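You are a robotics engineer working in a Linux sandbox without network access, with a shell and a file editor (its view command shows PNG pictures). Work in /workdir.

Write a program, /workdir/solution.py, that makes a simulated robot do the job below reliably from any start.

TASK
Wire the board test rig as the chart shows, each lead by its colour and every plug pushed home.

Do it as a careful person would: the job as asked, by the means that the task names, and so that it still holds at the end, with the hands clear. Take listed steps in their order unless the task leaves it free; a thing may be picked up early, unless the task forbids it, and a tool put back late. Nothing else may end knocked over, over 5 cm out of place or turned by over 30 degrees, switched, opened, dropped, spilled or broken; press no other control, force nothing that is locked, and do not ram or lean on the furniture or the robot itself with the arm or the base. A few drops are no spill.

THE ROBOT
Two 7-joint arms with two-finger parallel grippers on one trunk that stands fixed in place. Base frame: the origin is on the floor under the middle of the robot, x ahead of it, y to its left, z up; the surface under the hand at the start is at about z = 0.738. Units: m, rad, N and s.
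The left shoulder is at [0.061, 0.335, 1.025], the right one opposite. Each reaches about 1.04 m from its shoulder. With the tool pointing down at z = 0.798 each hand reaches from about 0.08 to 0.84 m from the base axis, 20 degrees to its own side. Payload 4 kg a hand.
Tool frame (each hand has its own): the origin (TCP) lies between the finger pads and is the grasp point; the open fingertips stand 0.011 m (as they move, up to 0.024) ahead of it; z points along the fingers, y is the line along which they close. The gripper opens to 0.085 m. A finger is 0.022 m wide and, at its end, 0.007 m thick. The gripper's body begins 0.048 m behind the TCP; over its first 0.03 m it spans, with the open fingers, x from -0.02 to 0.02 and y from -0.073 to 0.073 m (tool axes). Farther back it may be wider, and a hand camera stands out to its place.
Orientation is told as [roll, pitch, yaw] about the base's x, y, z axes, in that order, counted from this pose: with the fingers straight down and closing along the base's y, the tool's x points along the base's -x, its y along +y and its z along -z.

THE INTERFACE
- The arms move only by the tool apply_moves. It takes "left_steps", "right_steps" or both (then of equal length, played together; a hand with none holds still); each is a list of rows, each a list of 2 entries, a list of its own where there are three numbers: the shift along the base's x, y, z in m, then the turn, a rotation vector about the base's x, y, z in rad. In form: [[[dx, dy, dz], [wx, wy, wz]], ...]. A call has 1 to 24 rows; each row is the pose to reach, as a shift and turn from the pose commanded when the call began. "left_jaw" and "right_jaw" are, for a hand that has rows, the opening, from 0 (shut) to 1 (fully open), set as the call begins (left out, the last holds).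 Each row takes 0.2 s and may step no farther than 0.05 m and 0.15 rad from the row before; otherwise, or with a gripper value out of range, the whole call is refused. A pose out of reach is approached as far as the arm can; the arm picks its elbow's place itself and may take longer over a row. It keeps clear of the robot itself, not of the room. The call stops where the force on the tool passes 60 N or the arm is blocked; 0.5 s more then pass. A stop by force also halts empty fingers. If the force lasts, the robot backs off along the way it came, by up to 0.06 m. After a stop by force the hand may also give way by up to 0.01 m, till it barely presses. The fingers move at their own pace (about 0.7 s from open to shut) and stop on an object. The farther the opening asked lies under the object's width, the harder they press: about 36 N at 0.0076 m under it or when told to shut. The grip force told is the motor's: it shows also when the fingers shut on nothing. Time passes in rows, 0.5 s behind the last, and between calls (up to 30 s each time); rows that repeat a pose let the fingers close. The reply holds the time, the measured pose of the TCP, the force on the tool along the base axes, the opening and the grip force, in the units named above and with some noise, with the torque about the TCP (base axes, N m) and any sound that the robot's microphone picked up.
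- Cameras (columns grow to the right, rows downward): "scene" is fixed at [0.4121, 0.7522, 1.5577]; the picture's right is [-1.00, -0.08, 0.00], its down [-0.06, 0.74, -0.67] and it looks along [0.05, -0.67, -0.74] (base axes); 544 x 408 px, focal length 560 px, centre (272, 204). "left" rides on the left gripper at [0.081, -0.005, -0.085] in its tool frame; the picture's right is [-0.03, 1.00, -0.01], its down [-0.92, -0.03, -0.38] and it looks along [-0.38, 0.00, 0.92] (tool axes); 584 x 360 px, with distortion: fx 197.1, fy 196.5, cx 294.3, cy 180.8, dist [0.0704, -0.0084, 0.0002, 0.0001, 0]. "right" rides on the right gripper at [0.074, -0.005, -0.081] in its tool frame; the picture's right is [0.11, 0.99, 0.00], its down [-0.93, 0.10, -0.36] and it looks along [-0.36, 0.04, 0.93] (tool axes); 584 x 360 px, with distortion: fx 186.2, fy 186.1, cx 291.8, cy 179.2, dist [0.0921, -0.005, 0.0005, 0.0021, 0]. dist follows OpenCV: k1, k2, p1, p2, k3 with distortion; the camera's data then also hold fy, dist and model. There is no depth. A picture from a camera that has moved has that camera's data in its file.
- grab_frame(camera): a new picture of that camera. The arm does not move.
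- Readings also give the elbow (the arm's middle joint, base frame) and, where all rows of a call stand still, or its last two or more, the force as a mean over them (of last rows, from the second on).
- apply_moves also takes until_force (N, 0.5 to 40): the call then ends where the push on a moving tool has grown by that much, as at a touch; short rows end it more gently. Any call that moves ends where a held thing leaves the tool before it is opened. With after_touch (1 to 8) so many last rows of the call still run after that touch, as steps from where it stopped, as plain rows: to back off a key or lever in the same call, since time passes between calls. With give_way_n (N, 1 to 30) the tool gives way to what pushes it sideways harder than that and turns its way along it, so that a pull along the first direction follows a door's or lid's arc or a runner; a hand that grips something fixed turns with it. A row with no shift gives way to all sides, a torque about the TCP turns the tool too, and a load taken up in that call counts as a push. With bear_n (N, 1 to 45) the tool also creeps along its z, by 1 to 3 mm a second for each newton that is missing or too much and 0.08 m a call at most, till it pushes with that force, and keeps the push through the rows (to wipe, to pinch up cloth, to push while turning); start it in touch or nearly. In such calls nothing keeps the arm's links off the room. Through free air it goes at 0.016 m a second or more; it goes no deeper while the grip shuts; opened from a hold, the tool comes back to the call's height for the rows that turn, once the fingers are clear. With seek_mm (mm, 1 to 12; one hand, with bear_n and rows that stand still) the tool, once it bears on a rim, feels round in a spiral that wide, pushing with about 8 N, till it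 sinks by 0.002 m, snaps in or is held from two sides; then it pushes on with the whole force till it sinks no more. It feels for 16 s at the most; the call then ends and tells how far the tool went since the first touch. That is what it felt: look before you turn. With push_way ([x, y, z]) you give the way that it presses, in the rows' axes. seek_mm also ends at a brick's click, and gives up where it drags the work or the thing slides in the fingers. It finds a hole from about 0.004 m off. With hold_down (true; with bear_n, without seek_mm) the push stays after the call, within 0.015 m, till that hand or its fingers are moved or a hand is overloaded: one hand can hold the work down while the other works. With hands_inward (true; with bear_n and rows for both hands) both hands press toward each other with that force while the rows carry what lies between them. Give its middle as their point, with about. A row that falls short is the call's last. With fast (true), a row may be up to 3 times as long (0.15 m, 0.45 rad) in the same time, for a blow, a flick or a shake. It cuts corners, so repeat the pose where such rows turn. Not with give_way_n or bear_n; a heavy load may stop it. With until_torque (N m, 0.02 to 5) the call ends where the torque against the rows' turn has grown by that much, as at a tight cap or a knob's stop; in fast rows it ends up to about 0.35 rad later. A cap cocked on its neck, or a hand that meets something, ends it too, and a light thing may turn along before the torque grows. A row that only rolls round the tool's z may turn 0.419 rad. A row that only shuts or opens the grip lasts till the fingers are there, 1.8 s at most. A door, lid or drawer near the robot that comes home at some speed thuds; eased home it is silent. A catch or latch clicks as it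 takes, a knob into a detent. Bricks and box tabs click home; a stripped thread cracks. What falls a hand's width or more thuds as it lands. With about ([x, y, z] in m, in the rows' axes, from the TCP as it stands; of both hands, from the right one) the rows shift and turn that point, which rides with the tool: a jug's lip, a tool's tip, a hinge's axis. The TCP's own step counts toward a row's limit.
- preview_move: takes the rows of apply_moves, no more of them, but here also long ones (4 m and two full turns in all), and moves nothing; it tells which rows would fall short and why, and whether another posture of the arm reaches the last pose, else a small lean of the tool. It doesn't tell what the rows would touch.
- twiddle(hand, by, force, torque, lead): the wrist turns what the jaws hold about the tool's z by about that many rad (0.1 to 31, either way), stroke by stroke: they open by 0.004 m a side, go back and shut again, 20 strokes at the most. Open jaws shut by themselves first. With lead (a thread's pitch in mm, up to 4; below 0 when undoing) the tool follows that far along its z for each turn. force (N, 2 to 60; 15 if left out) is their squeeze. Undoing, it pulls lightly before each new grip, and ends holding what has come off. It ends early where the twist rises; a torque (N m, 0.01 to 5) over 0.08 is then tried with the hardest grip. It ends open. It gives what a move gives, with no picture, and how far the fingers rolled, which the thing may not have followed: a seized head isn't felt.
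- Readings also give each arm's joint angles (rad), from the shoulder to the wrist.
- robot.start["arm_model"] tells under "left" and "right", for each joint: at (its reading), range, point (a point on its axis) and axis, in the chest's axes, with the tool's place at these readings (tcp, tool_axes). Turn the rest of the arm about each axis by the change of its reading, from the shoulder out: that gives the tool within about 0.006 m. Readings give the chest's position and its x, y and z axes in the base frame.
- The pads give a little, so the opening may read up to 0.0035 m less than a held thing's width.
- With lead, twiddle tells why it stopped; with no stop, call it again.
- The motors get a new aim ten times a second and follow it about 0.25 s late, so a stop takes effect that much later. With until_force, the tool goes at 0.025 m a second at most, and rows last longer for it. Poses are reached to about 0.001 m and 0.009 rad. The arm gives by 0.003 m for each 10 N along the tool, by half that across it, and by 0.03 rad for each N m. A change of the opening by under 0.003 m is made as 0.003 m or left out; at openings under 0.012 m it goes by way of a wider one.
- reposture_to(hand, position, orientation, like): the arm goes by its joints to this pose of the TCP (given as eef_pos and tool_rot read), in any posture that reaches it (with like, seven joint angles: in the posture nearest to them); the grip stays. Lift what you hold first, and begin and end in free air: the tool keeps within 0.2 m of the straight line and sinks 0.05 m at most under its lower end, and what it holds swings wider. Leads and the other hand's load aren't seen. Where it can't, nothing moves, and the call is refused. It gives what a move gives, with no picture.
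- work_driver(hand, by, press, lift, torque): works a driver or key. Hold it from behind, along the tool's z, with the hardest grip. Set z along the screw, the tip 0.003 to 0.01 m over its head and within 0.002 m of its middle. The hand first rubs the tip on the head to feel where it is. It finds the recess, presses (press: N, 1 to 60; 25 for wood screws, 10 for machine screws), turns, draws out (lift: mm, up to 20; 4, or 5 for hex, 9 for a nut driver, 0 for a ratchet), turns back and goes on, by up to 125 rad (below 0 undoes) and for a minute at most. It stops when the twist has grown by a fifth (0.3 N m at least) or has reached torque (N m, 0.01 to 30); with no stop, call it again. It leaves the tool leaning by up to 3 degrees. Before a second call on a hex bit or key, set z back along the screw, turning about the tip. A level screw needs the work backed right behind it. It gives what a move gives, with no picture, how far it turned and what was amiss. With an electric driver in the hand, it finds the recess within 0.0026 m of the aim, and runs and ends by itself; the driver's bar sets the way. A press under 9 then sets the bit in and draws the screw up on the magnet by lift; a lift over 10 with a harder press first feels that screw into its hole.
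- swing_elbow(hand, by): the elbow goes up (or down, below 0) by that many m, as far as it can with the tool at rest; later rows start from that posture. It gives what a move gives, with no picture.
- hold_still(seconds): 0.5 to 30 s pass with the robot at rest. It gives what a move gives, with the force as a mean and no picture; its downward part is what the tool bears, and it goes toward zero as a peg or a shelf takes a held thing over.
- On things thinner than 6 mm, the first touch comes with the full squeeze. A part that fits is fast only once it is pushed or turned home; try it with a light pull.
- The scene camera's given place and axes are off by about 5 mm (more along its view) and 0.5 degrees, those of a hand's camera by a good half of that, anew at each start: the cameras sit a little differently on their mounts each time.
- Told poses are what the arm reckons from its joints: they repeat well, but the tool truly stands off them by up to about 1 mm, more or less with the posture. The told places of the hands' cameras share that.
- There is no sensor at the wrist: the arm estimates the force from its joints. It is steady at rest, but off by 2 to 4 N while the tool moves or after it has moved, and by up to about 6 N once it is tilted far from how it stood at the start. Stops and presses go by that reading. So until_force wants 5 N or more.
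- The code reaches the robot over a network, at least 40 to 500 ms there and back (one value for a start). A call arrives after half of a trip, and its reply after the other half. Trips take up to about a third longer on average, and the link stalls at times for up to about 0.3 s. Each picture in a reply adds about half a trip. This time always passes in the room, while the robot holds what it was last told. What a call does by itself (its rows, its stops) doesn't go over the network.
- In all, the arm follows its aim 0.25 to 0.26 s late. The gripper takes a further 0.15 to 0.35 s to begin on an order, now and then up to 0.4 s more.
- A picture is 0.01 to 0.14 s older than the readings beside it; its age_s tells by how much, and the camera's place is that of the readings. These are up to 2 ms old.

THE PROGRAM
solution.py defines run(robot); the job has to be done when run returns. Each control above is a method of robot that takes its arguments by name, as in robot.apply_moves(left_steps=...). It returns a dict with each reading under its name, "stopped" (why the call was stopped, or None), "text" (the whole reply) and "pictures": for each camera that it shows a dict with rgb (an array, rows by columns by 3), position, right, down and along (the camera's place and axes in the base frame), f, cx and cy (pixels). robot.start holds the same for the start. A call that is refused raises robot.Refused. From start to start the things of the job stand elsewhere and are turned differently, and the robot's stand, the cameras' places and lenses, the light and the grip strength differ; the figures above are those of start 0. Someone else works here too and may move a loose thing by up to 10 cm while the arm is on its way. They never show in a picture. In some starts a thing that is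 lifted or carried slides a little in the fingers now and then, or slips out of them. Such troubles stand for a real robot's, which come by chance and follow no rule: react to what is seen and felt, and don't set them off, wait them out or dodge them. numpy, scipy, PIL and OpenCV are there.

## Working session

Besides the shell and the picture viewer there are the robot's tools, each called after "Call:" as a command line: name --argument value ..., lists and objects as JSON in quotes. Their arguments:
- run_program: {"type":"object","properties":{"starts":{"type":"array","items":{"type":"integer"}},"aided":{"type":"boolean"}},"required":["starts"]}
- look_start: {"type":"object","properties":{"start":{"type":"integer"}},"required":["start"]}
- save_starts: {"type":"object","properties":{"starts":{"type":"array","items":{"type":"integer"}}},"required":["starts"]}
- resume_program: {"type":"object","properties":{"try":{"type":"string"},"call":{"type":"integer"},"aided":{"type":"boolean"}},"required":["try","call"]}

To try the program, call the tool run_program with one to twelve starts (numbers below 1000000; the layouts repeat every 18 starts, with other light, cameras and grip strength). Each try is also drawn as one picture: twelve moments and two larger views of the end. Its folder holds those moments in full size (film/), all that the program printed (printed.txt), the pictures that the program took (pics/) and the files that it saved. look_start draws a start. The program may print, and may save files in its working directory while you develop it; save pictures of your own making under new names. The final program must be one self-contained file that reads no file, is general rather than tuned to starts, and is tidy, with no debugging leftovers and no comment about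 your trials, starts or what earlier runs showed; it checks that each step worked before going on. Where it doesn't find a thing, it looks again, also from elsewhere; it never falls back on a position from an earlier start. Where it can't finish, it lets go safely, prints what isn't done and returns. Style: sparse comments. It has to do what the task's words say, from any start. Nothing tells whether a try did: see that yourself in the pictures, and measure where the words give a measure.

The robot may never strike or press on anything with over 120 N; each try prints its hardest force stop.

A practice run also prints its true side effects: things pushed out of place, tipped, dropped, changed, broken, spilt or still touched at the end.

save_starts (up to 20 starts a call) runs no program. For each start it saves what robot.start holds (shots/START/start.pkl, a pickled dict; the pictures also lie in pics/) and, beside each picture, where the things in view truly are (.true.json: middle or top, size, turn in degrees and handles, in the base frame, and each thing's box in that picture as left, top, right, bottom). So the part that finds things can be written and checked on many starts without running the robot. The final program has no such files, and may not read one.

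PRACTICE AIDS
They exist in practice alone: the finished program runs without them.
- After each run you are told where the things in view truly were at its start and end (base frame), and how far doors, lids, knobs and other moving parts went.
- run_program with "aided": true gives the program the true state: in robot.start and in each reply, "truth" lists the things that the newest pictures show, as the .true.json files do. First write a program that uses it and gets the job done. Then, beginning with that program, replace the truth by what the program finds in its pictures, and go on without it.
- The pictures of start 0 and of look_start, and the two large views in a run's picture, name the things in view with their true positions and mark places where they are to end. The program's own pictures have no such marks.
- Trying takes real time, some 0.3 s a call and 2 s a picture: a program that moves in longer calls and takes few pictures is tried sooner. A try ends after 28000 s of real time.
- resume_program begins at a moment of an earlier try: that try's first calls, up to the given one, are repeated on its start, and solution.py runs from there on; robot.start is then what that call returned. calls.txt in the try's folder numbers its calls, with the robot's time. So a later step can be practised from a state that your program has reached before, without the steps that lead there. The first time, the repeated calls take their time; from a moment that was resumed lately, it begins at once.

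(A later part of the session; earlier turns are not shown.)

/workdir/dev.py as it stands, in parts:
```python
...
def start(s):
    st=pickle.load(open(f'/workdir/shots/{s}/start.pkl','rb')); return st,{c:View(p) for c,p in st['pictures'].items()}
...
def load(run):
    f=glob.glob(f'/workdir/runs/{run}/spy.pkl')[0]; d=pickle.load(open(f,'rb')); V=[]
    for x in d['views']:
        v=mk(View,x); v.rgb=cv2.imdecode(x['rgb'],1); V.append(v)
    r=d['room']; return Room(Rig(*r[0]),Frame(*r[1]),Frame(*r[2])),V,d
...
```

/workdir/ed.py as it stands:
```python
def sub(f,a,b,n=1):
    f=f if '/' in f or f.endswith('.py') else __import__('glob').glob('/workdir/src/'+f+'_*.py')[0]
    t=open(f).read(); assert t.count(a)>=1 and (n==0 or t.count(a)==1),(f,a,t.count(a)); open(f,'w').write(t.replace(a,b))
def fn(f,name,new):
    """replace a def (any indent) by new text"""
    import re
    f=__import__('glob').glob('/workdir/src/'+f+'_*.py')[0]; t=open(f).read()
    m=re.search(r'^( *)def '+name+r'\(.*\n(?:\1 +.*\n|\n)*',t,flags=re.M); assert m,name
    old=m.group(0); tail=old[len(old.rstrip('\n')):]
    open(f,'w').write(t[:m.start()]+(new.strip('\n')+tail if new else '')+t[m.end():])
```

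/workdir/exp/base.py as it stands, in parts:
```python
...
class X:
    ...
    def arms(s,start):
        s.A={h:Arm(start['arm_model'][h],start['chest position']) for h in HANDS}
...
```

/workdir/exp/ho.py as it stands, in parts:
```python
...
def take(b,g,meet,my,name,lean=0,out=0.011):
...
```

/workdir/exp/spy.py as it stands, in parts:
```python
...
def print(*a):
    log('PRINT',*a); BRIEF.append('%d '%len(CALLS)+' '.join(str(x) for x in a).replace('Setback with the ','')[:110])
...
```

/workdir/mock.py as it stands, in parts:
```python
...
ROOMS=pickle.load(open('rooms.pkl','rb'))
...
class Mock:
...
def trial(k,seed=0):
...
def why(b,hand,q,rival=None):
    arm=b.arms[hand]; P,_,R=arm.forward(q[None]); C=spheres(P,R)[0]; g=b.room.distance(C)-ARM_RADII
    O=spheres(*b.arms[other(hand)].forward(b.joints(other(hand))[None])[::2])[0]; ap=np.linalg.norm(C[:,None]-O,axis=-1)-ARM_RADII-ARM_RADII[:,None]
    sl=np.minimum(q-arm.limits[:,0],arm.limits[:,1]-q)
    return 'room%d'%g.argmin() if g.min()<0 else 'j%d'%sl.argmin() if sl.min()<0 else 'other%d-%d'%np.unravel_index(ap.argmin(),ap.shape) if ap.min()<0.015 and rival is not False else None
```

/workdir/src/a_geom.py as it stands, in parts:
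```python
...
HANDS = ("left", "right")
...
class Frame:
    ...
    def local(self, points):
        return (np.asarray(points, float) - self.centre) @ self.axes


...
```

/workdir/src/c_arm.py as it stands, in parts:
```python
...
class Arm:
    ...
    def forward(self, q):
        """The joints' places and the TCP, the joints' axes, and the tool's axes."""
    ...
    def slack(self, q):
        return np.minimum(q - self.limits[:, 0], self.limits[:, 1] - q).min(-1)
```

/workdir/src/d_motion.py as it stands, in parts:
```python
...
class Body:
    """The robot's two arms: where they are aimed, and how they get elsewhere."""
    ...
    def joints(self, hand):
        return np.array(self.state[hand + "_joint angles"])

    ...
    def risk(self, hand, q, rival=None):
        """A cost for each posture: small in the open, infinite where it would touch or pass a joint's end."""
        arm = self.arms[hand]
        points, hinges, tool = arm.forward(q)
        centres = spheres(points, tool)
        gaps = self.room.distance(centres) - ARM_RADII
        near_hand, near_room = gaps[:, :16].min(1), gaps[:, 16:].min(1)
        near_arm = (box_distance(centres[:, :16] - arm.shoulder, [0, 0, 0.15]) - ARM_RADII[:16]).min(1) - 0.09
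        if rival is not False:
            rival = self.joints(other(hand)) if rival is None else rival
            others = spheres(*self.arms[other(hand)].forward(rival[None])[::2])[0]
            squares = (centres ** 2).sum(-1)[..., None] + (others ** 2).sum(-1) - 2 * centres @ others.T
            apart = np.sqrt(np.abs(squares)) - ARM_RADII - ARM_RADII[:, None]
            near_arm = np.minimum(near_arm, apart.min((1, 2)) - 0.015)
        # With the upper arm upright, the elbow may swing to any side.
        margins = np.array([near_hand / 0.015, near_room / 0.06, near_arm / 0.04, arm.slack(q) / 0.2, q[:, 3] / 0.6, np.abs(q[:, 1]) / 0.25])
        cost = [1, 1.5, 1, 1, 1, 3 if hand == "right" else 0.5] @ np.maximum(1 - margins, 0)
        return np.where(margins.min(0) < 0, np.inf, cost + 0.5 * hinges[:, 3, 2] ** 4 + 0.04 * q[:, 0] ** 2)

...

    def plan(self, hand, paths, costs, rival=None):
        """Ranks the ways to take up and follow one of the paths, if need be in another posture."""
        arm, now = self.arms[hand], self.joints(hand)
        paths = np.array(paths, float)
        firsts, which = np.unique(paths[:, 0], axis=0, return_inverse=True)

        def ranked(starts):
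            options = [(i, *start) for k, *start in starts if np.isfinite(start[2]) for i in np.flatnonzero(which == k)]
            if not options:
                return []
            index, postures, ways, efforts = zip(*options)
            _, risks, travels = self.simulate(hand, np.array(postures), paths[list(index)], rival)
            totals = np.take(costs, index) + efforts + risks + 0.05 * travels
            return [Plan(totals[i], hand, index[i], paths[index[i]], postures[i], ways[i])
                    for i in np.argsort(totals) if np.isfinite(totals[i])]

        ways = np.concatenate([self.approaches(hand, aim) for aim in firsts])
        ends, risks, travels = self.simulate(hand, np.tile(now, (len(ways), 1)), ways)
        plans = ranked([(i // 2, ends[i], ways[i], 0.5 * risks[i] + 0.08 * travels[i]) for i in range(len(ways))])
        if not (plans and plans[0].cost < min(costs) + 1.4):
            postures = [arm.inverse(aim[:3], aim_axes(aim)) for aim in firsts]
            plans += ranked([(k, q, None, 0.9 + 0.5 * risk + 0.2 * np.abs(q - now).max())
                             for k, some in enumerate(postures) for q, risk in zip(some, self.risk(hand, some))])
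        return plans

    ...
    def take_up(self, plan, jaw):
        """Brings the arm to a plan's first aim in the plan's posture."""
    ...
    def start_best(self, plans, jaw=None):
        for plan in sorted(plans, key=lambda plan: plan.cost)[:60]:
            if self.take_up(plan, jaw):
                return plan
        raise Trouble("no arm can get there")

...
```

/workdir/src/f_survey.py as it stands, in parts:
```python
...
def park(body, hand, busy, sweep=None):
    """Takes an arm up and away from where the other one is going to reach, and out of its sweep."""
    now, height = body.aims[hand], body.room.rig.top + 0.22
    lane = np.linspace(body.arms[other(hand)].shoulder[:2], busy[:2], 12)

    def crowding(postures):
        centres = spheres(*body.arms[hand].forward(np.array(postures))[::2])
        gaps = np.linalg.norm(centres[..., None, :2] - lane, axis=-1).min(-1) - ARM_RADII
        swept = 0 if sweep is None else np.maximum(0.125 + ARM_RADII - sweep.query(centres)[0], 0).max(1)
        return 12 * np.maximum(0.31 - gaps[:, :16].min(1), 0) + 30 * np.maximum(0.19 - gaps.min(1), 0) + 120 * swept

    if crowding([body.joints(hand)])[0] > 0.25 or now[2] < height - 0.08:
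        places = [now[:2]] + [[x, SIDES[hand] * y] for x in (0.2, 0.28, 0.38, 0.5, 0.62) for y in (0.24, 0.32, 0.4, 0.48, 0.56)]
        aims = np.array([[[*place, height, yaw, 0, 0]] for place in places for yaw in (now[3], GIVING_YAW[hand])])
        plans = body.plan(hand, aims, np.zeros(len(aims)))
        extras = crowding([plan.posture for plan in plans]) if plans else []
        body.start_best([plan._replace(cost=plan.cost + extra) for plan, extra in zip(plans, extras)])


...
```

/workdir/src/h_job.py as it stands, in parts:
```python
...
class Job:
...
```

```bash
cd /workdir && for s in 301 302 303 304 305 306 307 308 309 310 311 312; do echo "== $s: $(tail -1 runs/056_start$s/calls.txt | cut -c1-60)"; cut -c1-170 runs/056_start$s/printed.txt | head -30; done
```

```text
== 301: 450 1303.4 s apply_moves
Setback with the yellow lead: the pull that freed it may have turned the plug in the fingers.
== 302: 462 1301.6 s apply_moves
Setback with the grey lead: the right hand didn't get there: stopped in row 20 (right hand): the arm was blocked; the commanded pose is now the measured one.
== 303: 403 1138.6 s apply_moves
== 304: 1231 3429.2 s apply_moves
Setback with the green lead: the plug has given way in the fingers.
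Setback with the yellow lead: its cord is caught under the rig.
Setback with the yellow lead: the pull that freed it may have turned the plug in the fingers.
Setback with the green lead: the lead is caught.
Setback with the green lead: the right hand didn't get there: stopped in row 9 (right hand): the arm was blocked; the commanded pose is now the measured one.
Setback with the grey lead: no arm can get there.
Setback with the grey lead: no arm can get there.
Setback with the green lead: a finger came down on something.
Setback with the grey lead: no arm can get there.
Setback with the grey lead: no arm can get there.
Setback with the green lead: no plug can be taken.
Setback with the grey lead: no arm can get there.
Setback with the grey lead: no arm can get there.
Setback with the grey lead: no arm can get there.
Setback with the grey lead: no arm can get there.
Setback with the green lead: no plug can be taken.
Setback with the green lead: no plug can be taken.
Setback with the green lead: no plug can be taken.
Setback with the green lead: no plug can be taken.
Setback with the grey lead: no arm can get there.
Setback with the grey lead: no arm can get there.
Setback with the grey lead: no arm can get there.
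Setback with the grey lead: no arm can get there.
Setback with the green lead: no plug can be taken.
Setback with the green lead: no plug can be taken.
Setback with the green lead: no plug can be taken.
Setback with the green lead: no plug can be taken.
Not done: the green lead isn't in VOLTMETER - and TEST -.
Not done: the grey lead isn't in DC OUT and DC IN.
== 305: 495 1411.7 s apply_moves
Setback with the yellow lead: the pull that freed it may have turned the plug in the fingers.
Setback with the red lead: the pull that freed it may have turned the plug in the fingers.
== 306: 457 1319.8 s apply_moves
Setback with the red lead: the pull that freed it may have turned the plug in the fingers.
== 307: 434 1199.4 s apply_moves
== 308: 535 1564.7 s apply_moves
Setback with the black lead: the pull that freed it may have turned the plug in the fingers.
Setback with the black lead: the pull that freed it may have turned the plug in the fingers.
Setback with the grey lead: the pull that freed it may have turned the plug in the fingers.
== 309: 467 1234.2 s apply_moves
Setback with the yellow lead: the right hand didn't get there: stopped in row 4 (right hand): the held thing left the tool; the commanded pose is now the measured one.
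Setback with the black lead: the plug has given way in the fingers.
== 310: 596 1690.7 s apply_moves
Setback with the green lead: the plug has given way in the fingers.
Setback with the green lead: its second plug had to be laid out anew.
Setback with the green lead: the plug has given way in the fingers.
== 311: 463 1318.0 s apply_moves
Setback with the yellow lead: the pull that freed it may have turned the plug in the fingers.
== 312: 550 1557.3 s apply_moves
Setback with the red lead: the left arm finds no clear way on.
Setback with the yellow lead: the pull that freed it may have turned the plug in the fingers.
Setback with the green lead: the right hand doesn't hold it as it should.
Setback with the red lead: the pull that freed it may have turned the plug in the fingers.
Setback with the blue lead: the right hand doesn't hold it as it should.
```

```bash
cd /workdir && ls runs/056_start304 | head; sed -n '1,3p' runs/056_start304/calls.txt; ls runs/056_start304/pics | grep png | sed 's/.png//' | tr '\n' ' ' | cut -c1-2500; cat pm.py
```

```text
calls.txt
film
film.png
pics
printed.txt
solution.py
1 0.1 s grab_frame
2 1.3 s grab_frame
3 2.4 s grab_frame
000_left 000_right 000_scene 001_scene 002_left 003_right 004_left 005_right 009_left 012_right 016_right 019_right 021_right 024_right 028_left 031_left 033_left 036_left 039_left 041_left 044_left 046_right 049_right 071_left 081_left 084_left 1001_right 1004_right 1007_left 100_right 1014_left 1016_left 1018_left 1020_right 1022_left 1037_left 1039_left 1041_left 1043_right 1046_left 1056_left 1075_left 1077_left 1079_left 1081_left 1083_right 1085_left 1100_left 1103_left 1105_left 1107_right 1109_left 1119_left 1135_left 1137_left 1139_left 1141_right 1143_left 1145_right 1147_left 1149_right 1151_right 1153_right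 1155_right 1157_left 1159_right 1162_right 1165_right 1168_left 1175_left 1177_left 1179_left 1181_right 1183_left 1185_right 1187_left 1189_right 1191_right 1193_right 1195_right 1197_left 1199_right 119_right 1201_right 1204_right 1207_left 1214_left 1216_left 1218_left 121_left 1220_right 1222_left 1224_right 1226_left 1228_right 1231_right 1233_right 1235_right 1237_left 1239_right 1241_right 1244_right 1247_left 124_right 1254_left 1256_left 1258_left 1260_right 1262_left 1264_right 1266_left 1268_right 1270_right 1272_right 1274_right 1276_left 1278_right 1280_right 1283_right 1286_left 1293_left 1295_left 141_left 166_left 168_left 172_right 175_right 192_left 201_right 205_right 220_left 228_left 231_right 233_left 249_right 258_right 260_right 274_left 284_left 286_right 288_left 296_right 316_left 334_left 336_left 339_right 341_left 350_right 373_left 375_left 378_right 380_left 396_right 405_right 408_right 421_left 430_left 432_right 434_right 450_left 461_right 463_right 477_left 485_left 487_right 489_right 505_left 516_right 518_right 520_left 522_right 537_left 540_left 542_left 544_right 546_left 563_left 565_left 567_right 569_left 579_left 595_left 598_left 600_right 602_right 612_left 614_left 616_left 618_right 620_left 637_left 639_left 641_left 643_right 645_left 655_left 672_left 675_left 677_left 679_left 681_right 683_left 685_right 687_left 689_right 691_right 693_right 695_right 697_left 699_right 701_right 704_right 707_left 716_left 718_left 720_left 722_right 724_left 739_left 741_left 743_left 745_left 747_right 749_left 760_left 776_left 778_left 780_left 782_right 784_left 801_left 803_left 805_left 807_left 809_right 811_left 821_left 837_left 840_left 842_left 844_right 846_right 848_right 850_right 852_left 854_left 856_right 858_right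 860_right 862_right 864_left 866_right 868_right 871_right 874_left 8
# pm.py RUN_start n1 n2 cols scale : the program's own pictures between two calls (final builds)
import glob,sys,cv2,numpy as np
r='runs/'+sys.argv[1]; n1,n2,cols=map(int,sys.argv[2:5]); sc=float(sys.argv[5])
calls=[l.split() for l in open(r+'/calls.txt') if 'grab_frame' in l]
P=sorted([p for p in glob.glob(r+'/pics/*.png')],key=lambda p:int(p.split('/')[-1].split('_')[0]))
P=P[len(P)-len(calls):]; ims=[]
for c,p in zip(calls,P):
    if n1<=int(c[0])<=n2:
        im=cv2.resize(cv2.imread(p),(int(584*sc),int(360*sc)),interpolation=cv2.INTER_AREA); cv2.putText(im,'%s %s %s'%(c[0],c[1],p.split('_')[-1][0]),(2,12),0,0.42,(255,0,255)); ims.append(im)
while len(ims)%cols: ims.append(ims[0]*0)
cv2.imwrite('tmp/a.png',np.vstack([np.hstack(ims[i:i+cols]) for i in range(0,len(ims),cols)]))
```

```bash
cd /workdir && python3 pm.py 056_start304 1108 1135 4 0.5; sed -n '1108,1135p' runs/056_start304/calls.txt | awk '{printf "%s:%s:%s ", $1,$2,substr($4,1,4)}'
```

```text
1108:3127.2:appl 1109:3127.4:grab 1110:3131.8:appl 1111:3132.0:grab 1112:3135.2:appl 1113:3135.3:grab 1114:3140.9:appl 1115:3141.1:grab 1116:3143.3:appl 1117:3143.5:grab 1118:3148.8:appl 1119:3148.9:grab 1120:3151.8:appl 1121:3152.1:grab 1122:3157.3:appl 1123:3157.5:grab 1124:3166.1:appl 1125:3166.3:grab 1126:3172.6:appl 1127:3172.8:grab 1128:3175.5:appl 1129:3175.7:grab 1130:3180.6:appl 1131:3180.8:grab 1132:3189.2:appl 1133:3189.4:grab 1134:3192.8:appl 1135:3197.6:appl 
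```

View /workdir/tmp/a.png

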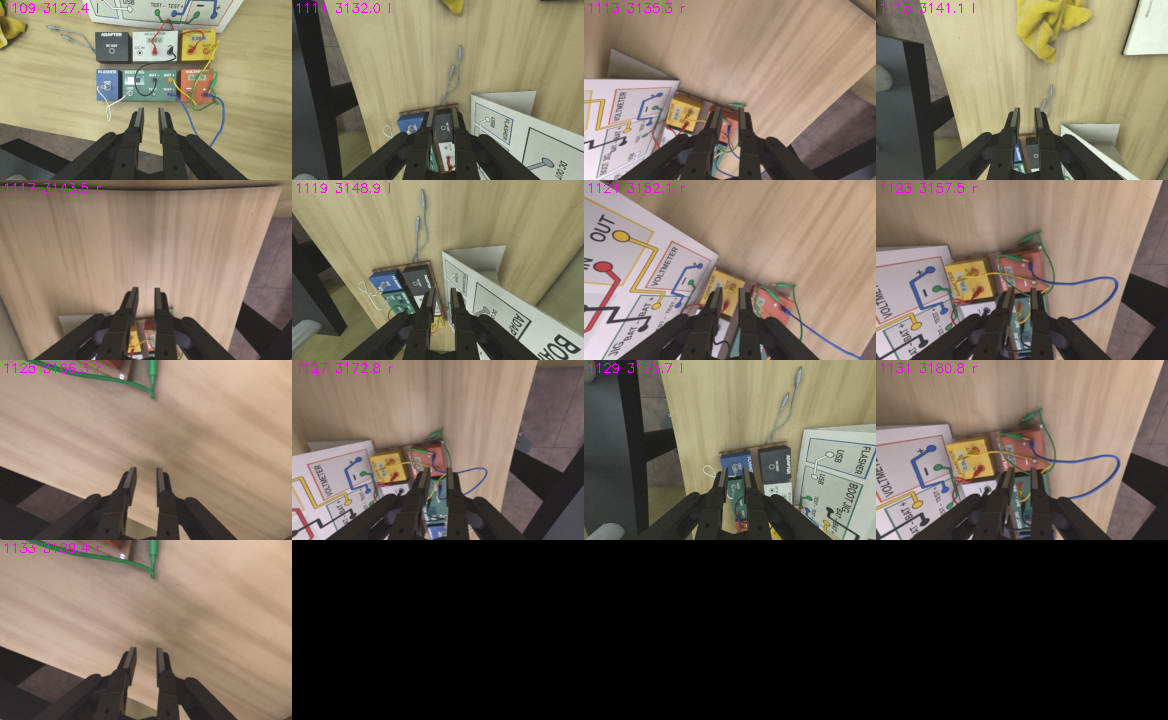

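```bash
cd /workdir && cat > el.py <<'E'
# el.py GLOBS : nearest right-elbow approaches to the wall (bench y) at the ends of calls
import sys,glob,pickle,numpy as np,collections
C=collections.Counter()
for g in sys.argv[1:]:
  for r in sorted(glob.glob('runs/'+g+'*')):
    try: d=pickle.load(open(r+'/spy.pkl','rb'))
    except Exception: continue
    x,y,z,yaw=d['room'][1]; ey=np.array([-np.sin(yaw),np.cos(yaw)]); out=[]; last=None
    for i,(n,kw,s,tag) in enumerate(d['calls']):
        if 'right_elbow' not in s or not('right_steps' in kw or kw.get('hand')=='right'): continue
        e=(np.array(s['right_elbow'][:2])-[x,y])@ey
        out.append((e,i+1,n[:3],(tag or['survey'])[0],s['right_joint angles'][1]))
        if e<0.13: C[(tag or['survey'])[0]]+=1
    out.sort(); print(r[5:],' '.join('%.3f@%d/%s/%s/q%.2f'%o for o in out[:2]),'n<.13:',sum(o[0]<0.13 for o in out))
print(C)
E
python3 el.py 046 047 055; grep -l "unplug" runs/0[45]*/log.txt | while read f; do echo "$f $(grep -c ' unplug ' $f) caught:$(grep -c 'the lead is caught' $f) nogrip:$(grep -c "be gripped" $f)"; done
```

```text
046_start101 0.161@341/app/close_view/q0.60 0.167@150/app/hand_over/q1.10 n<.13: 0
046_start102 0.120@135/app/hand_over/q0.73 0.154@253/app/hand_over/q1.31 n<.13: 1
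046_start103 0.115@170/app/hand_over/q-0.20 0.116@183/app/fetch_near/q-0.20 n<.13: 2
046_start105 0.143@440/app/hand_over/q0.87 0.159@412/app/hand_over/q-0.33 n<.13: 0
046_start112 0.128@427/app/hand_over/q0.96 0.163@498/app/clear_hands/q0.67 n<.13: 1
046_start115 0.152@144/app/hand_over/q1.19 0.163@114/app/hand_over/q1.00 n<.13: 0
046_start90 0.145@220/app/hand_over/q-0.33 0.145@233/app/fetch_near/q-0.32 n<.13: 0
046_start92 0.168@89/app/hand_over/q1.28 0.168@145/app/hand_over/q1.06 n<.13: 0
047_start117 0.132@305/rep/hand_over/q1.11 0.153@192/rep/hand_over/q0.36 n<.13: 0
047_start118 0.144@593/app/fetch_near/q0.45 0.147@652/app/check_rig/q0.72 n<.13: 0
047_start119 0.159@153/app/hand_over/q1.11 0.169@265/app/hand_over/q0.93 n<.13: 0
047_start120 0.139@187/app/hand_over/q1.10 0.155@495/app/hand_over/q1.14 n<.13: 0
047_start121 0.126@423/app/hand_over/q-0.19 0.126@133/app/fetch_near/q-0.19 n<.13: 4
047_start122 0.131@308/app/fetch_near/q0.35 0.146@380/app/fetch_near/q0.74 n<.13: 0
047_start124 0.155@519/app/free_lead/q0.80 0.166@443/app/clear_hands/q0.72 n<.13: 0
047_start125 0.121@150/app/hand_over/q0.98 0.145@118/app/hand_over/q-0.19 n<.13: 1
047_start131 0.107@140/app/hand_over/q0.82 0.122@451/app/free_lead/q0.90 n<.13: 9
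047_start132 0.158@368/app/hand_over/q0.76 0.164@310/app/hand_over/q0.76 n<.13: 0
047_start133 0.130@341/app/hand_over/q1.32 0.130@342/app/hand_over/q1.32 n<.13: 0
047_start134 0.157@449/app/hand_over/q1.05 0.157@447/app/hand_over/q1.05 n<.13: 0
055_start136 0.157@201/app/hand_over/q1.04 0.157@410/app/hand_over/q1.47 n<.13: 0
055_start138 0.121@193/app/hand_over/q0.73 0.156@304/app/hand_over/q0.85 n<.13: 1
055_start141 0.136@95/app/hand_over/q0.87 0.158@48/app/hand_over/q-0.33 n<.13: 0
055_start144 0.137@496/app/hand_over/q-0.23 0.137@509/app/fetch_near/q-0.22 n<.13: 0
055_start145 0.113@252/app/hand_over/q0.88 0.135@143/app/hand_over/q0.74 n<.13: 1
055_start146 0.159@97/app/hand_over/q1.32 0.160@441/rep/close_view/q0.81 n<.13: 0
055_start147 0.115@428/app/look_around/q0.95 0.115@363/app/fetch_near/q1.06 n<.13: 7
055_start148 0.154@315/app/hand_over/q1.22 0.160@371/app/hand_over/q1.18 n<.13: 0
055_start150 0.152@497/app/hand_over/q1.33 0.156@366/app/hand_over/q0.76 n<.13: 0
055_start152 0.148@283/app/clear_hands/q0.81 0.152@133/app/hand_over/q0.91 n<.13: 0
055_start171 0.130@304/rep/hand_over/q1.12 0.151@193/rep/hand_over/q0.36 n<.13: 1
055_start250 0.155@427/app/hand_over/q1.28 0.161@49/app/hand_over/q0.54 n<.13: 0
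Counter({'hand_over': 13, 'fetch_near': 6, 'clear_hands': 4, 'free_lead': 2, 'check_rig': 2, 'look_around': 1})
runs/043_start93/log.txt 1 caught:0 nogrip:0
runs/043_start98/log.txt 1 caught:0 nogrip:0
runs/044_start23/log.txt 1 caught:0 nogrip:0
runs/045_start116/log.txt 2 caught:0 nogrip:0
runs/047_start118/log.txt 2 caught:0 nogrip:0
runs/054_start196/log.txt 1 caught:0 nogrip:0
runs/055_start141/log.txt 1 caught:0 nogrip:0
```

```bash
cd /workdir && cat mm.sh md.py | head -120; wc -l mock.py
```

```text
(timeout 560 python3 md.py $1 0 1 2 3 4 5 6 7 8 > tmp/m1.txt 2>&1 & timeout 560 python3 md.py $1 9 10 11 12 13 14 15 16 17 > tmp/m2.txt 2>&1; wait); cat tmp/m1.txt tmp/m2.txt | sed 's/array//g; s/Setback with the//; s/  */ /g' | grep -v "^ *$" | awk "!s[\$0]++" | cut -c1-250 | head -24
from rp import *
import collections,mock
_ho=Hands.hold_out
def ho(s,socket,slack,spot,a):
    t=other(s.hold.hand)
    try: r=_ho(s,socket,slack,spot,a); ok='ok'
    except Trouble: ok='FAIL'; raise
    finally:
        if spot is not None and ok!='ok': print('  ',ok,t,socket,spot.round(2),'reach %.2f'%np.linalg.norm((spot-s.body.arms[t].shoulder)[:2]))
    return r
Hands.hold_out=ho
_ch=Body.choose
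def ch(s,hand,paths,costs,rival=None):
    try: return _ch(s,hand,paths,costs,rival)
    except Trouble:
        C=collections.Counter()
        for p in paths[::max(1,len(paths)//45)][:45]:
            p=np.array([s.aims[hand],*p]); q=s.joints(hand)[None]; w=None
            for k,(a,b) in enumerate(zip(p,p[1:])):
                for aim in np.linspace(a,b,12):
                    q,ok=s.arms[hand].settle(q,aim[None,:3],aim_axes(aim[None])); w=why(s,hand,q[0]) or (None if ok[0] else 'reach')
                    if w: break
                if w: break
            C[k,w]+=1
        print('   why',dict(C),np.round(list(s.aims.values()),2).tolist()); raise
Body.choose=ch
_pp=Hands.close_view
def pp(s,hand,plug,anchor):
    b=s.body; keep=[]; _p=b.plan
    b.plan=lambda h,paths,costs:(keep.append(paths),_p(h,paths,costs))[1]
    r=_pp(s,hand,plug,anchor); del b.plan
    if not r:
        P=keep[0]; Q=b.arms[hand].inverse(P[0][0][:3],aim_axes(P[0][0])); C=collections.Counter(); Q=Q[np.isfinite(b.risk(hand,Q))] if len(Q) else Q
        for q in Q[::3]: C.update(whys(b,hand,P[::max(1,len(P)//7)],q))
        print('   nopick',plug.colour,plug.centre.round(2),round(np.degrees(heading(plug.axis))),whyat(b,hand,P[0][0]),C.most_common(6),b.aims[other(hand)].round(2))
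    return r
Hands.close_view=pp
for k in sys.argv[2:]: trial(int(k),int(sys.argv[1]))
85 mock.py
```

```bash
cd /workdir && md5sum solution.py && diff -rq src old/src_w13 | grep -v pycache; cat mock.py rp.py | cut -c1-260
```

```text
a585e6801f12fadc9d14a3a64a3f49a8  solution.py
import os; os.environ['OMP_NUM_THREADS']=os.environ['OPENBLAS_NUM_THREADS']='1'
from dev import *
import f_survey,g_hands,h_job,traceback
VERB=0
ROOMS=pickle.load(open('rooms.pkl','rb'))
WIRING={'grey':['DC OUT','DC IN'],'red':['REGULATOR +','AMMETER IN'],'black':['REGULATOR -','BAT -'],'yellow':['AMMETER OUT','BAT +'],'green':['TEST -','VOLTMETER -'],'blue':['TEST +','VOLTMETER +'],'white':['FLASHER USB','JIG USB']}
def things(s):
    T=[]
    for k in (s%18,s%18+18):
        for f in glob.glob(f'/workdir/shots/{k}/pics/*.true.json'):
            d=json.load(open(f)); T+=d['things'] if isinstance(d,dict) else d
    return T
class Mock:
    class Refused(Exception): pass
    def __init__(s,k):
        s.start=start(k)[0]; s.b=Body(None,s.start); s.q={h:s.b.joints(h) for h in HANDS}; s.told=dict(s.b.told); s.w={h:0.085 for h in HANDS}; s.t=0; s.rep=0; s.gw=0.0096; s.n=0; s.where=[]
    def reply(s,text=''):
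        r={'stopped':None,'text':text,'clock':s.t}; s.n+=1
        for h in HANDS:
            P,_,R=s.b.arms[h].forward(s.q[h][None]); r[h+'_eef_pos']=P[0,7]; r[h+'_elbow']=P[0,3]; r[h+'_tool_rot']=Rotation.from_matrix(R[0]@DOWN).as_euler('xyz'); r[h+'_joint angles']=s.q[h]; r[h+'_width']=s.w[h]; r[h+'_wrist_force']=[0,0,0]
        return r
    def apply_moves(s,**k):
        text=''
        for h in HANDS:
            if h+'_jaw' in k: s.w[h]=k[h+'_jaw']*0.085 or (s.gw2 if s.w[other(h)]==s.gw else s.gw); s.t+=0.5
            p0,R0=s.told[h]; last=np.zeros(3),np.eye(3)
            for d,w in k.get(h+'_steps',[]):
                assert np.linalg.norm(d-last[0])<0.05 and np.linalg.norm(rotvec(rot(w)@last[1].T))<0.15; last=np.array(d),rot(w)
                s.told[h]=p0+d,rot(w)@R0; q,ok=s.b.arms[h].settle(s.q[h][None],*s.told[h],6); s.t+=0.2
                if not ok[0] or s.b.arms[h].slack(q)[0]<-0.01: text='out of reach'; s.told[h]=[x[0] for x in s.b.arms[h].forward(s.q[h][None])[::2]]; s.told[h][0]=s.told[h][0][7]; break
                s.q[h]=q[0]
        s.t+=0.8; r=s.reply(text)
        if k.get('bear_n',0)>20: r['heard']='snap'; s.t+=5
        return r
    def reposture_to(s,hand,position,like,orientation):
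        s.told[hand]=np.array(position),Rotation.from_euler('xyz',orientation).as_matrix()@DOWN
        s.where.append((s.n,[f.name for f in traceback.extract_stack() if f.name not in ('go','start_best','take_up','reposture_to','look_at','look_down')][-1],hand[0]))
        s.t+=np.abs(s.q[hand]-like).max()/0.33+1; s.rep+=1; s.q[hand]=s.b.arms[hand].settle(np.array([like]),*s.told[hand])[0][0]; return s.reply()
    def grab_frame(s,camera): s.t+=0.5; return s.start
def trial(k,seed=0):
    rng=np.random.default_rng(k+100*seed); m=Mock(k); rig,bench=ROOMS[k]; T=things(k)
    ch=[t for t in T if 'chart' in t['name']]
    chart=Frame(*bench.world([0.41,bench.local(rig.centre)[1],0])[:2],rig.table,bench.yaw+rng.uniform(-.2,.2))
    f_survey.spot_rig=lambda v:(1,rig); f_survey.settle_rig=lambda r,v:(rig,{h:np.zeros(6) for h in HANDS},[]); f_survey.RigTop=lambda *a:type('T',(),{'bareness':lambda *a:0})(); Room.follow_rig=lambda s,v,*a:s.rig; f_survey.pale_tint=lambda *a:0; f_survey.fin
    room=Room(rig,bench,chart); P={}
    for c in ORDER:
        L=[t for t in T if t['name'].startswith(c) and 'lead' in t['name']]; P[c]=[]
        for t in truth(k):
            if t['name'].startswith(c) and L: P[c].append(Plug(c,kinds_of(c)[:2][-1],at_height(t['centre'],rig.table+0.005),unit(at_height(np.subtract(t['centre'],L[0]['centre']),0)),0.9))
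        while not P[c]:
            p=rig.world([rng.uniform(-.15,.2),rng.uniform(.25,.48)*(1 if c in('grey','red','yellow') else -1),-0.045])
            if room.on_bench(p)>0.12 and room.distance(p+0.1*UP)>0.09 and p[0]<0.72: P[c].append(Plug(c,kinds_of(c)[rng.integers(len(kinds_of(c)[:2]))],p,rot_z(rng.uniform(0,6.3))[:,0],0.9))
    body=Body(m,m.start); J=[]
    def fp(g,colours):
        j=J[0]
        if j.colour and len(j.free_sockets(j.colour))==1:
            kd=[x for x in kinds_of(j.colour) if x.name!={'FLASHER USB':'slim','JIG USB':'wide'}.get(j.free_sockets(j.colour)[0])]
            return [Plug(j.colour,kd[rng.integers(len(kd))],at_height(j.loose_ends[j.colour],rig.table+0.005),rot_z(rng.normal()*0.7)@unit(at_height(j.loose_ends[j.colour]-rig.centre,0)),0.9)]
        return [p for c in colours for p in P[c]]
    def rf(g,p,*a): m.gw=p.kind.width; m.gw2=p.kind.height; return p
    g_hands.Ground=h_job.Ground=lambda *a:type('G',(),dict(bulky=0,view=type('V',(),dict(sample=lambda s,g,i:(np.zeros(g.shape[:2]),1)))())); h_job.find_plugs=fp; h_job.plug_near=rf; h_job.finger_room=lambda g,p,d:(float(room.from_board(p.centre)<0.03)*.05,0.0
    t0=time.time()
    h_job.find_cords=lambda *a:[]
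    def att(self,step):
        try: step()
        except Trouble as e:
            tb=traceback.extract_tb(sys.exc_info()[2]); print('\n  ',k,self.colour,e,[f'{f.name}' for f in tb[1:]],np.round(list(body.aims.values()),2).tolist() if VERB else '')
            if step.__name__ in('begin_lead','finish_lead') and 'forced' not in str(e):
                self.hands.hold=None; body.heard+='snapsnap'; self.room.filled[self.free_sockets(self.colour)[0]]=self.colour
                if self.free_sockets(self.colour): self.room.filled[self.free_sockets(self.colour)[0]]=self.colour
            return False
        return True
    Job.attempt=att; Job.check_rig=Job.clear_rig=lambda s:None
    try:
        w=f_survey.survey(body); ts=m.t; J.append(Job(body,w)); J[0].work(); [J[0].look_around(i) for i in range(4)]
        print(k,'%.0fs r%d;'%(m.t,m.rep),flush=True,end=' ')
    except Trouble as e:
        tb=traceback.extract_tb(sys.exc_info()[2]); print(k,'FAIL',e,[f'{f.name}:{f.lineno}' for f in tb[1:]],np.round(list(body.aims.values()),2).tolist(),flush=True)
if __name__=='__main__':
    for k in sys.argv[2:]: trial(int(k),int(sys.argv[1]))
def why(b,hand,q,rival=None):
    arm=b.arms[hand]; P,_,R=arm.forward(q[None]); C=spheres(P,R)[0]; g=b.room.distance(C)-ARM_RADII
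    O=spheres(*b.arms[other(hand)].forward(b.joints(other(hand))[None])[::2])[0]; ap=np.linalg.norm(C[:,None]-O,axis=-1)-ARM_RADII-ARM_RADII[:,None]
    sl=np.minimum(q-arm.limits[:,0],arm.limits[:,1]-q)
    return 'room%d'%g.argmin() if g.min()<0 else 'j%d'%sl.argmin() if sl.min()<0 else 'other%d-%d'%np.unravel_index(ap.argmin(),ap.shape) if ap.min()<0.015 and rival is not False else None
# replay helper: at(run,n) -> Body in the state after call n
from mock import *
import collections
def at(run,n):
    room,V,d=load(run); k=int(run.split('start')[1]); b=Body(None,start(k%18)[0])
    log=open(f'runs/{run}/log.txt').read()
    for name,kw,r,st in d['calls'][:n]:
        if 'clock' in r:
            b.state=r
            for h in HANDS: b.resync(h)
    b.room=room; room.filled=dict([v for v in V if v.n<=n][-1].filled); b.mounts=d['mounts']; return b,V,d
def whys(b,hand,paths,q0=None,rival=None):
    C=collections.Counter()
    for p in paths:
        p=np.array([b.aims[hand],*p] if q0 is None else p); q=(b.joints(hand) if q0 is None else q0)[None]; w=None
        for k,(a,c) in enumerate(zip(p,p[1:])):
            for aim in np.linspace(a,c,16):
                q,ok=b.arms[hand].settle(q,aim[None,:3],aim_axes(aim[None])); w=why(b,hand,q[0],rival) or (None if ok[0] else 'reach')
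                if w: break
            if w: break
        C[k,w]+=1
    return dict(C)
def whyat(b,hand,aim): return dict(collections.Counter(why(b,hand,q) for q in b.arms[hand].inverse(aim[:3],aim_axes(aim))))
```

```bash
cd /workdir && grep -c "s.near" mock.py; python3 - <<'E'
s=open('mock.py').read()
if 's.near' not in s:
    s=s.replace("s.n=0; s.where=[]","s.n=0; s.where=[]; s.near=[]; s.bench=ROOMS[k][1]")
    s=s.replace("                s.q[h]=q[0]\n","                s.q[h]=q[0]\n                if h=='right': s.near.append((s.bench.local(s.b.arms[h].forward(q)[0][0,3])[1],q[0,1]))\n")
    s=s.replace("print(k,'%.0fs r%d;'%(m.t,m.rep),flush=True,end=' ')","N=np.array(m.near); print(k,'%.0fs r%d e%.0f/%.0f;'%(m.t,m.rep,1000*N[:,0].min(),1000*N[abs(N[:,1])<0.45,0].min(initial=1)),flush=True,end=' ')")
    open('mock.py','w').write(s)
E
bash mm.sh 1 | tee tmp/mock_before.txt
```

```text
0
0 971s r9 e124/124; 1 1025s r22 e107/107; 2 981s r8 e111/223; 3 984s r14 e106/106; 4 988s r12 e118/145; 5 1006s r17 e108/185; nopick red [0.3 0.35 0.74] 139 {None: 55} [((0, 'j3'), 80), ((1, 'j3'), 72)] [ 0.51 -0.24 0.97 1.61 0.09 0. ]
6 1019s r17 e128/182; 7 1036s r23 e109/146; nopick black [ 0.61 -0.34 0.74] 10 {'room19': 16, None: 39} [((1, 'room5'), 104)] [0.67 0.15 0.97 4.52 0.09 0. ]
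8 971s r6 e120/120; 9 996s r18 e131/153; nopick black [ 0.57 -0.13 0.74] 16 {'room19': 18, None: 35} [((1, 'room5'), 96)] [0.51 0.36 0.97 4.83 0.09 0. ]
10 996s r11 e129/129; 11 1019s r16 e169/179; 12 1002s r12 e131/131; 13 989s r10 e109/109; 14 1000s r10 e127/130; 15 967s r7 e115/115; 16 982s r14 e138/219; 17 1022s r19 e127/127; 
```

```bash
cd /workdir && cat > tmp/e.py <<'E'
from ed import *
sub('d','''        margins = np.array([near_hand / 0.015, near_room / 0.06, near_arm / 0.04, arm.slack(q) / 0.2, q[:, 3] / 0.6, np.abs(q[:, 1]) / 0.25])
        cost = [1, 1.5, 1, 1, 1, 3 if hand == "right" else 0.5] @ np.maximum(1 - margins, 0)
''','''        bend = np.abs(q[:, 1])
        near_wall = (self.room.bench.local(points[:, 3])[:, 1] - 0.1) / np.interp(bend, [0.3, 0.55], [0.1, 0.045])
        margins = np.array([near_hand / 0.015, near_room / 0.06, near_arm / 0.04, arm.slack(q) / 0.2, q[:, 3] / 0.6, bend / 0.25, near_wall])
        cost = [1, 1.5, 1, 1, 1, 3 if hand == "right" else 0.5, 6] @ np.maximum(1 - margins, 0)
''')
E
PYTHONPATH=$PYTHONPATH:.:src python3 tmp/e.py && bash mm.sh 1
```

```text
0 979s r13 e124/124; 1 1045s r31 e123/123; 2 985s r15 e138/223; 3 985s r15 e106/106; 4 991s r15 e149/189; 5 995s r14 e122/207; nopick red [0.3 0.35 0.74] 139 {None: 55} [((0, 'j3'), 80), ((1, 'j3'), 72)] [ 0.51 -0.24 0.97 1.61 0.09 0. ]
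6 1059s r30 e156/170; 7 1026s r23 e139/164; nopick black [ 0.61 -0.34 0.74] 10 {'room19': 16, None: 39} [((1, 'room5'), 104)] [0.67 0.15 0.97 4.52 0.09 0. ]
8 983s r10 e145/191; 9 1049s r31 e143/156; nopick black [ 0.57 -0.13 0.74] 16 {'room19': 18, None: 35} [((1, 'room5'), 96)] [0.51 0.36 0.97 4.83 0.09 0. ]
10 1002s r14 e146/150; 11 1030s r24 e169/190; 12 1014s r20 e144/144; 13 989s r10 e109/109; 14 1000s r11 e161/216; 15 958s r5 e133/186; 16 972s r9 e152/286; 
 17 black no arm can get there ['begin_lead', 'fetch', 'take_plug', '<genexpr>', 'try_plug', 'pp', 'close_view', 'start_best'] 
 17 red no arm can get there ['begin_lead', 'fetch', 'take_plug', '<genexpr>', 'try_plug', 'pp', 'close_view', 'start_best'] 
17 772s r9 e159/175; 
```

```bash
cd /workdir && cat > tmp/t1.py <<'E'
from rp import *
import mock
keep={}
_i=Mock.__init__
def i(s,k): _i(s,k); keep['m']=s
Mock.__init__=i
class Stop(Exception): pass
def w(s): raise Stop
_w=Job.work; Job.work=w
for k in range(18):
    try: trial(k,1)
    except Stop: pass
    m=keep['m']; N=np.array(m.near); j=N[:,0].argmin(); rig,bench=ROOMS[k]
    print(k,'survey min %.3f q%.2f at row %d/%d first %.3f'%(*N[j],j,len(N),N[0,0]),'bench yaw %.0f'%np.degrees(bench.yaw),'wall y at x=.1,.3: %.3f %.3f'%tuple(bench.centre[1]+(x-bench.centre[0])*np.tan(bench.yaw) for x in (.1,.3)),'prov %.3f'%min(-0.48,m.start['right_elbow'][1]-0.12,m.start['right_eef_pos'][1]-0.13))
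E
PYTHONPATH=$PYTHONPATH:.:src timeout 500 python3 tmp/t1.py
```

```text
0 survey min 0.369 q0.41 at row 47/53 first 0.380 bench yaw -13 wall y at x=.1,.3: -0.545 -0.592 prov -0.480
1 survey min 0.149 q0.49 at row 0/64 first 0.149 bench yaw -7 wall y at x=.1,.3: -0.495 -0.519 prov -0.484
2 survey min 0.241 q0.44 at row 0/59 first 0.241 bench yaw 8 wall y at x=.1,.3: -0.661 -0.633 prov -0.521
3 survey min 0.208 q0.35 at row 0/81 first 0.208 bench yaw -11 wall y at x=.1,.3: -0.497 -0.536 prov -0.480
4 survey min 0.208 q0.36 at row 0/83 first 0.208 bench yaw -4 wall y at x=.1,.3: -0.538 -0.552 prov -0.480
5 survey min 0.235 q0.57 at row 0/83 first 0.235 bench yaw 7 wall y at x=.1,.3: -0.587 -0.563 prov -0.480
6 survey min 0.197 q0.32 at row 0/63 first 0.197 bench yaw 2 wall y at x=.1,.3: -0.579 -0.572 prov -0.499
7 survey min 0.227 q0.62 at row 0/136 first 0.227 bench yaw 7 wall y at x=.1,.3: -0.535 -0.511 prov -0.480
8 survey min 0.336 q0.19 at row 5/57 first 0.407 bench yaw -11 wall y at x=.1,.3: -0.607 -0.646 prov -0.499
9 survey min 0.158 q0.51 at row 0/45 first 0.158 bench yaw -14 wall y at x=.1,.3: -0.586 -0.636 prov -0.574
10 survey min 0.187 q0.56 at row 0/82 first 0.187 bench yaw 7 wall y at x=.1,.3: -0.540 -0.515 prov -0.480
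11 survey min 0.219 q0.30 at row 0/63 first 0.219 bench yaw -7 wall y at x=.1,.3: -0.561 -0.586 prov -0.480
12 survey min 0.183 q0.45 at row 0/38 first 0.183 bench yaw -7 wall y at x=.1,.3: -0.568 -0.593 prov -0.519
13 survey min 0.174 q0.33 at row 0/93 first 0.174 bench yaw 0 wall y at x=.1,.3: -0.488 -0.488 prov -0.480
14 survey min 0.300 q0.28 at row 0/33 first 0.300 bench yaw 9 wall y at x=.1,.3: -0.582 -0.550 prov -0.480
15 survey min 0.232 q0.35 at row 0/78 first 0.232 bench yaw -12 wall y at x=.1,.3: -0.552 -0.594 prov -0.480
16 survey min 0.214 q0.62 at row 0/80 first 0.214 bench yaw 13 wall y at x=.1,.3: -0.693 -0.647 prov -0.552
17 survey min 0.189 q0.69 at row 6/86 first 0.218 bench yaw -3 wall y at x=.1,.3: -0.519 -0.530 prov -0.480
```

```bash
cd /workdir && cat > tmp/t2.py <<'E'
from rp import *
np.set_printoptions(precision=2,suppress=True,linewidth=200)
_sb=Body.start_best
def sb(s,plans,jaw=None):
    try:
        r=_sb(s,plans,jaw)
        if r.hand=='right': H.append(([f.name for f in traceback.extract_stack()][-4:-1],r.way is None,round(r.cost,2),s.joints('right'),r.path[0]))
        return r
    except Trouble:
        for h in H[-3:]: print(*h)
        print('FAIL',len(plans),[(p.hand,round(p.cost,2),p.posture) for p in plans[:2]],plans[0].path[0] if plans else None)
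        for h in HANDS: print(h,s.joints(h),s.aims[h],s.risk(h,s.joints(h)[None]),why(s,h,s.joints(h)))
        print('distinct postures in first 60:',len({tuple(p.posture.round(3)) for p in sorted(plans,key=lambda p:p.cost)[:60]}),'all',len({tuple(p.posture.round(3)) for p in plans}),'with way',sum(p.way is not None for p in plans))
        sys.exit()
H=[]; Body.start_best=sb
trial(17,1)
E
PYTHONPATH=$PYTHONPATH:.:src timeout 500 python3 tmp/t2.py
```

```text
['<genexpr>', 'try_plug', 'close_view'] False 1.01 [ 1.07  1.04  1.35  1.98 -1.14  1.19 -0.67] [ 0.46 -0.21  0.8   1.7   0.    0.  ]
['finish_lead', 'hand_over', 'park'] False 0.44 [ 1.    0.42  1.67  1.92 -0.43  1.29 -1.27] [ 0.38 -0.4   1.01  1.07  0.    0.  ]
['look_down', 'look_at', 'go'] False 0.1 [ 1.23  0.71  1.37  1.66 -0.62  1.36 -1.4 ] [ 0.46 -0.17  0.97  1.52  0.09  0.  ]
FAIL 1349 [('left', np.float64(3.32), array([ 0.68,  0.23,  0.86,  2.44, -0.33,  0.57, -0.97])), ('left', np.float64(3.33), array([ 0.68,  0.23,  0.86,  2.44, -0.33,  0.57, -0.97]))] [0.3  0.34 0.86 4.55 0.   0.  ]
left [ 0.51  0.44  0.85  1.71 -0.28  1.11 -1.11] [0.49 0.39 0.97 4.66 0.09 0.  ] [0.02] None
right [ 1.23  0.71  1.37  1.66 -0.62  1.36 -1.4 ] [ 0.46 -0.17  0.97  1.52  0.09  0.  ] [0.14] None
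distinct postures in first 60: 1 all 33 with way 16
```

```bash
cd /workdir && cat > tmp/e.py <<'E'
from ed import *
sub('d','''        for plan in sorted(plans, key=lambda plan: plan.cost)[:60]:
            if self.take_up(plan, jaw):
''','''        by_posture = {}
        for plan in sorted(plans, key=lambda plan: plan.cost):
            by_posture.setdefault(tuple(plan.posture), plan)
        for plan in list(by_posture.values())[:60]:
            if self.take_up(plan, jaw):
''')
E
PYTHONPATH=$PYTHONPATH:.:src python3 tmp/e.py; cat > tmp/t1.py <<'E'
from rp import *
np.set_printoptions(precision=2,suppress=True,linewidth=200)
_a=Mock.apply_moves
def a(s,**k):
    n=len(s.near); p0=s.told['right'][0]; r=_a(s,**k); N=np.array(s.near[n:])
    if len(N) and N[:,0].min()<0.13: j=N[:,0].argmin(); print(s.n,[f.name for f in traceback.extract_stack() if f.name not in ('go','start_best','take_up','look_at','a','call','move','travel')][-3:],'%.3f q%.2f'%tuple(N[j]),j,len(N),'q1 %.2f->%.2f'%(N[0,1],N[-1,1]),p0,s.told['right'][0])
    return r
Mock.apply_moves=a
for k in sys.argv[1:]: trial(int(k),1); print()
E
export PYTHONPATH=$PYTHONPATH:.:src; (timeout 500 python3 tmp/t1.py 0 3 > tmp/o1 & timeout 500 python3 tmp/t1.py 13 1 5 > tmp/o2; wait); cat tmp/o1 tmp/o2
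```

```text
69 ['begin_lead', 'hand_over', 'park'] 0.124 q-0.32 9 13 q1 0.48->-0.31 [ 0.53 -0.12  1.19] [ 0.2  -0.24  1.01]
80 ['look_down', 'grip', 'shift'] 0.127 q-0.31 0 1 q1 -0.31->-0.31 [ 0.2  -0.24  1.01] [ 0.2  -0.24  1.01]
0 979s r13 e124/124; 
71 ['begin_lead', 'hand_over', 'park'] 0.106 q-0.19 11 14 q1 0.52->-0.20 [ 0.54 -0.1   1.19] [ 0.28 -0.4   1.01]
82 ['look_down', 'grip', 'shift'] 0.106 q-0.20 0 1 q1 -0.20->-0.20 [ 0.28 -0.4   1.01] [ 0.28 -0.4   1.01]
253 ['begin_lead', 'hand_over', 'park'] 0.111 q0.18 11 14 q1 -0.55->0.19 [ 0.54 -0.05  1.19] [ 0.28 -0.4   1.01]
264 ['look_down', 'grip', 'shift'] 0.112 q0.19 0 1 q1 0.19->0.19 [ 0.28 -0.4   1.01] [ 0.28 -0.4   1.01]
3 985s r15 e106/106; 
74 ['begin_lead', 'hand_over', 'park'] 0.117 q-0.19 9 13 q1 0.43->-0.19 [ 0.52 -0.02  1.19] [ 0.28 -0.32  1.01]
85 ['look_down', 'grip', 'shift'] 0.120 q-0.19 0 1 q1 -0.19->-0.19 [ 0.28 -0.32  1.01] [ 0.28 -0.32  1.01]
122 ['begin_lead', 'hand_over', 'park'] 0.116 q-0.19 9 13 q1 0.43->-0.19 [ 0.52 -0.02  1.19] [ 0.28 -0.32  1.01]
133 ['look_down', 'grip', 'shift'] 0.119 q-0.19 0 1 q1 -0.19->-0.19 [ 0.28 -0.32  1.01] [ 0.28 -0.32  1.01]
257 ['begin_lead', 'hand_over', 'park'] 0.109 q-0.20 9 13 q1 0.44->-0.19 [ 0.52 -0.02  1.19] [ 0.28 -0.32  1.01]
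268 ['look_down', 'grip', 'shift'] 0.113 q-0.19 0 1 q1 -0.19->-0.19 [ 0.28 -0.32  1.01] [ 0.28 -0.32  1.01]
13 989s r10 e109/109; 
273 ['begin_lead', 'hand_over', 'park'] 0.123 q-0.18 11 13 q1 0.54->-0.18 [ 0.58 -0.06  1.19] [ 0.28 -0.32  1.01]
284 ['look_down', 'grip', 'shift'] 0.123 q-0.18 0 1 q1 -0.18->-0.18 [ 0.28 -0.32  1.01] [ 0.28 -0.32  1.01]
1 1045s r31 e123/123; 
241 ['finish_lead', 'hand_over', 'park'] 0.122 q1.03 3 13 q1 1.34->0.67 [0.59 0.07 0.98] [ 0.62 -0.24  1.01]
5 995s r14 e122/207; 
```

```bash
cd /workdir && cat > tmp/e.py <<'E'
from ed import *
sub('d','''    def plan(self, hand, paths, costs, rival=None):
''','''    def plan(self, hand, paths, costs, rival=None, posture_cost=lambda postures: 0):
''')
sub('d','''            totals = np.take(costs, index) + efforts + risks + 0.05 * travels
            return [Plan''','''            totals = np.take(costs, index) + efforts + risks + 0.05 * travels + posture_cost(postures)
            return [Plan''')
sub('f','''        plans = body.plan(hand, aims, np.zeros(len(aims)))
        extras = crowding([plan.posture for plan in plans]) if plans else []
        body.start_best([plan._replace(cost=plan.cost + extra) for plan, extra in zip(plans, extras)])
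''','''        body.start_best(body.plan(hand, aims, np.zeros(len(aims)), posture_cost=crowding))
''')
E
export PYTHONPATH=$PYTHONPATH:.:src; python3 tmp/e.py; python3 - <<'E'
s=open('mock.py').read()
s=s.replace("'%.0fs r%d e%.0f/%.0f;'%(m.t,m.rep,","'%.0fs r%d p%d e%.0f/%.0f;'%(m.t,m.rep,sum(w[1]=='park' for w in m.where),").replace("'reposture_to','look_at','look_down')","'reposture_to','look_at','look_down','call')")
open('mock.py','w').write(s)
E
time bash mm.sh 1
```

```text
0 990s r14 p2 e124/124; 1 1047s r32 p6 e145/195; 2 995s r19 p9 e138/158; 3 967s r4 p4 e189/208; 4 1010s r21 p6 e141/170; 5 1012s r23 p7 e154/200; nopick red [0.3 0.35 0.74] 139 {None: 55} [((0, 'j3'), 80), ((1, 'j3'), 72)] [ 0.51 -0.24 0.97 1.61 0.09
6 1051s r34 p9 e148/174; 7 1022s r21 p3 e198/199; nopick black [ 0.61 -0.34 0.74] 10 {'room19': 16, None: 39} [((1, 'room5'), 104)] [0.67 0.15 0.97 4.52 0.09 0. ]
8 1000s r22 p8 e150/196; 9 1049s r31 p3 e143/156; nopick black [ 0.57 -0.13 0.74] 16 {'room19': 18, None: 35} [((1, 'room5'), 96)] [0.51 0.36 0.97 4.83 0.09 0. ]
10 1009s r17 p4 e146/186; 11 1030s r24 p3 e169/190; 12 1035s r24 p9 e145/183; 13 992s r7 p4 e153/174; 14 1010s r17 p4 e161/285; 15 990s r16 p8 e157/207; 16 980s r13 p6 e152/308; 17 1023s r24 p4 e147/184; 
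real	4m48.392s
user	9m7.730s
sys	0m5.950s
```

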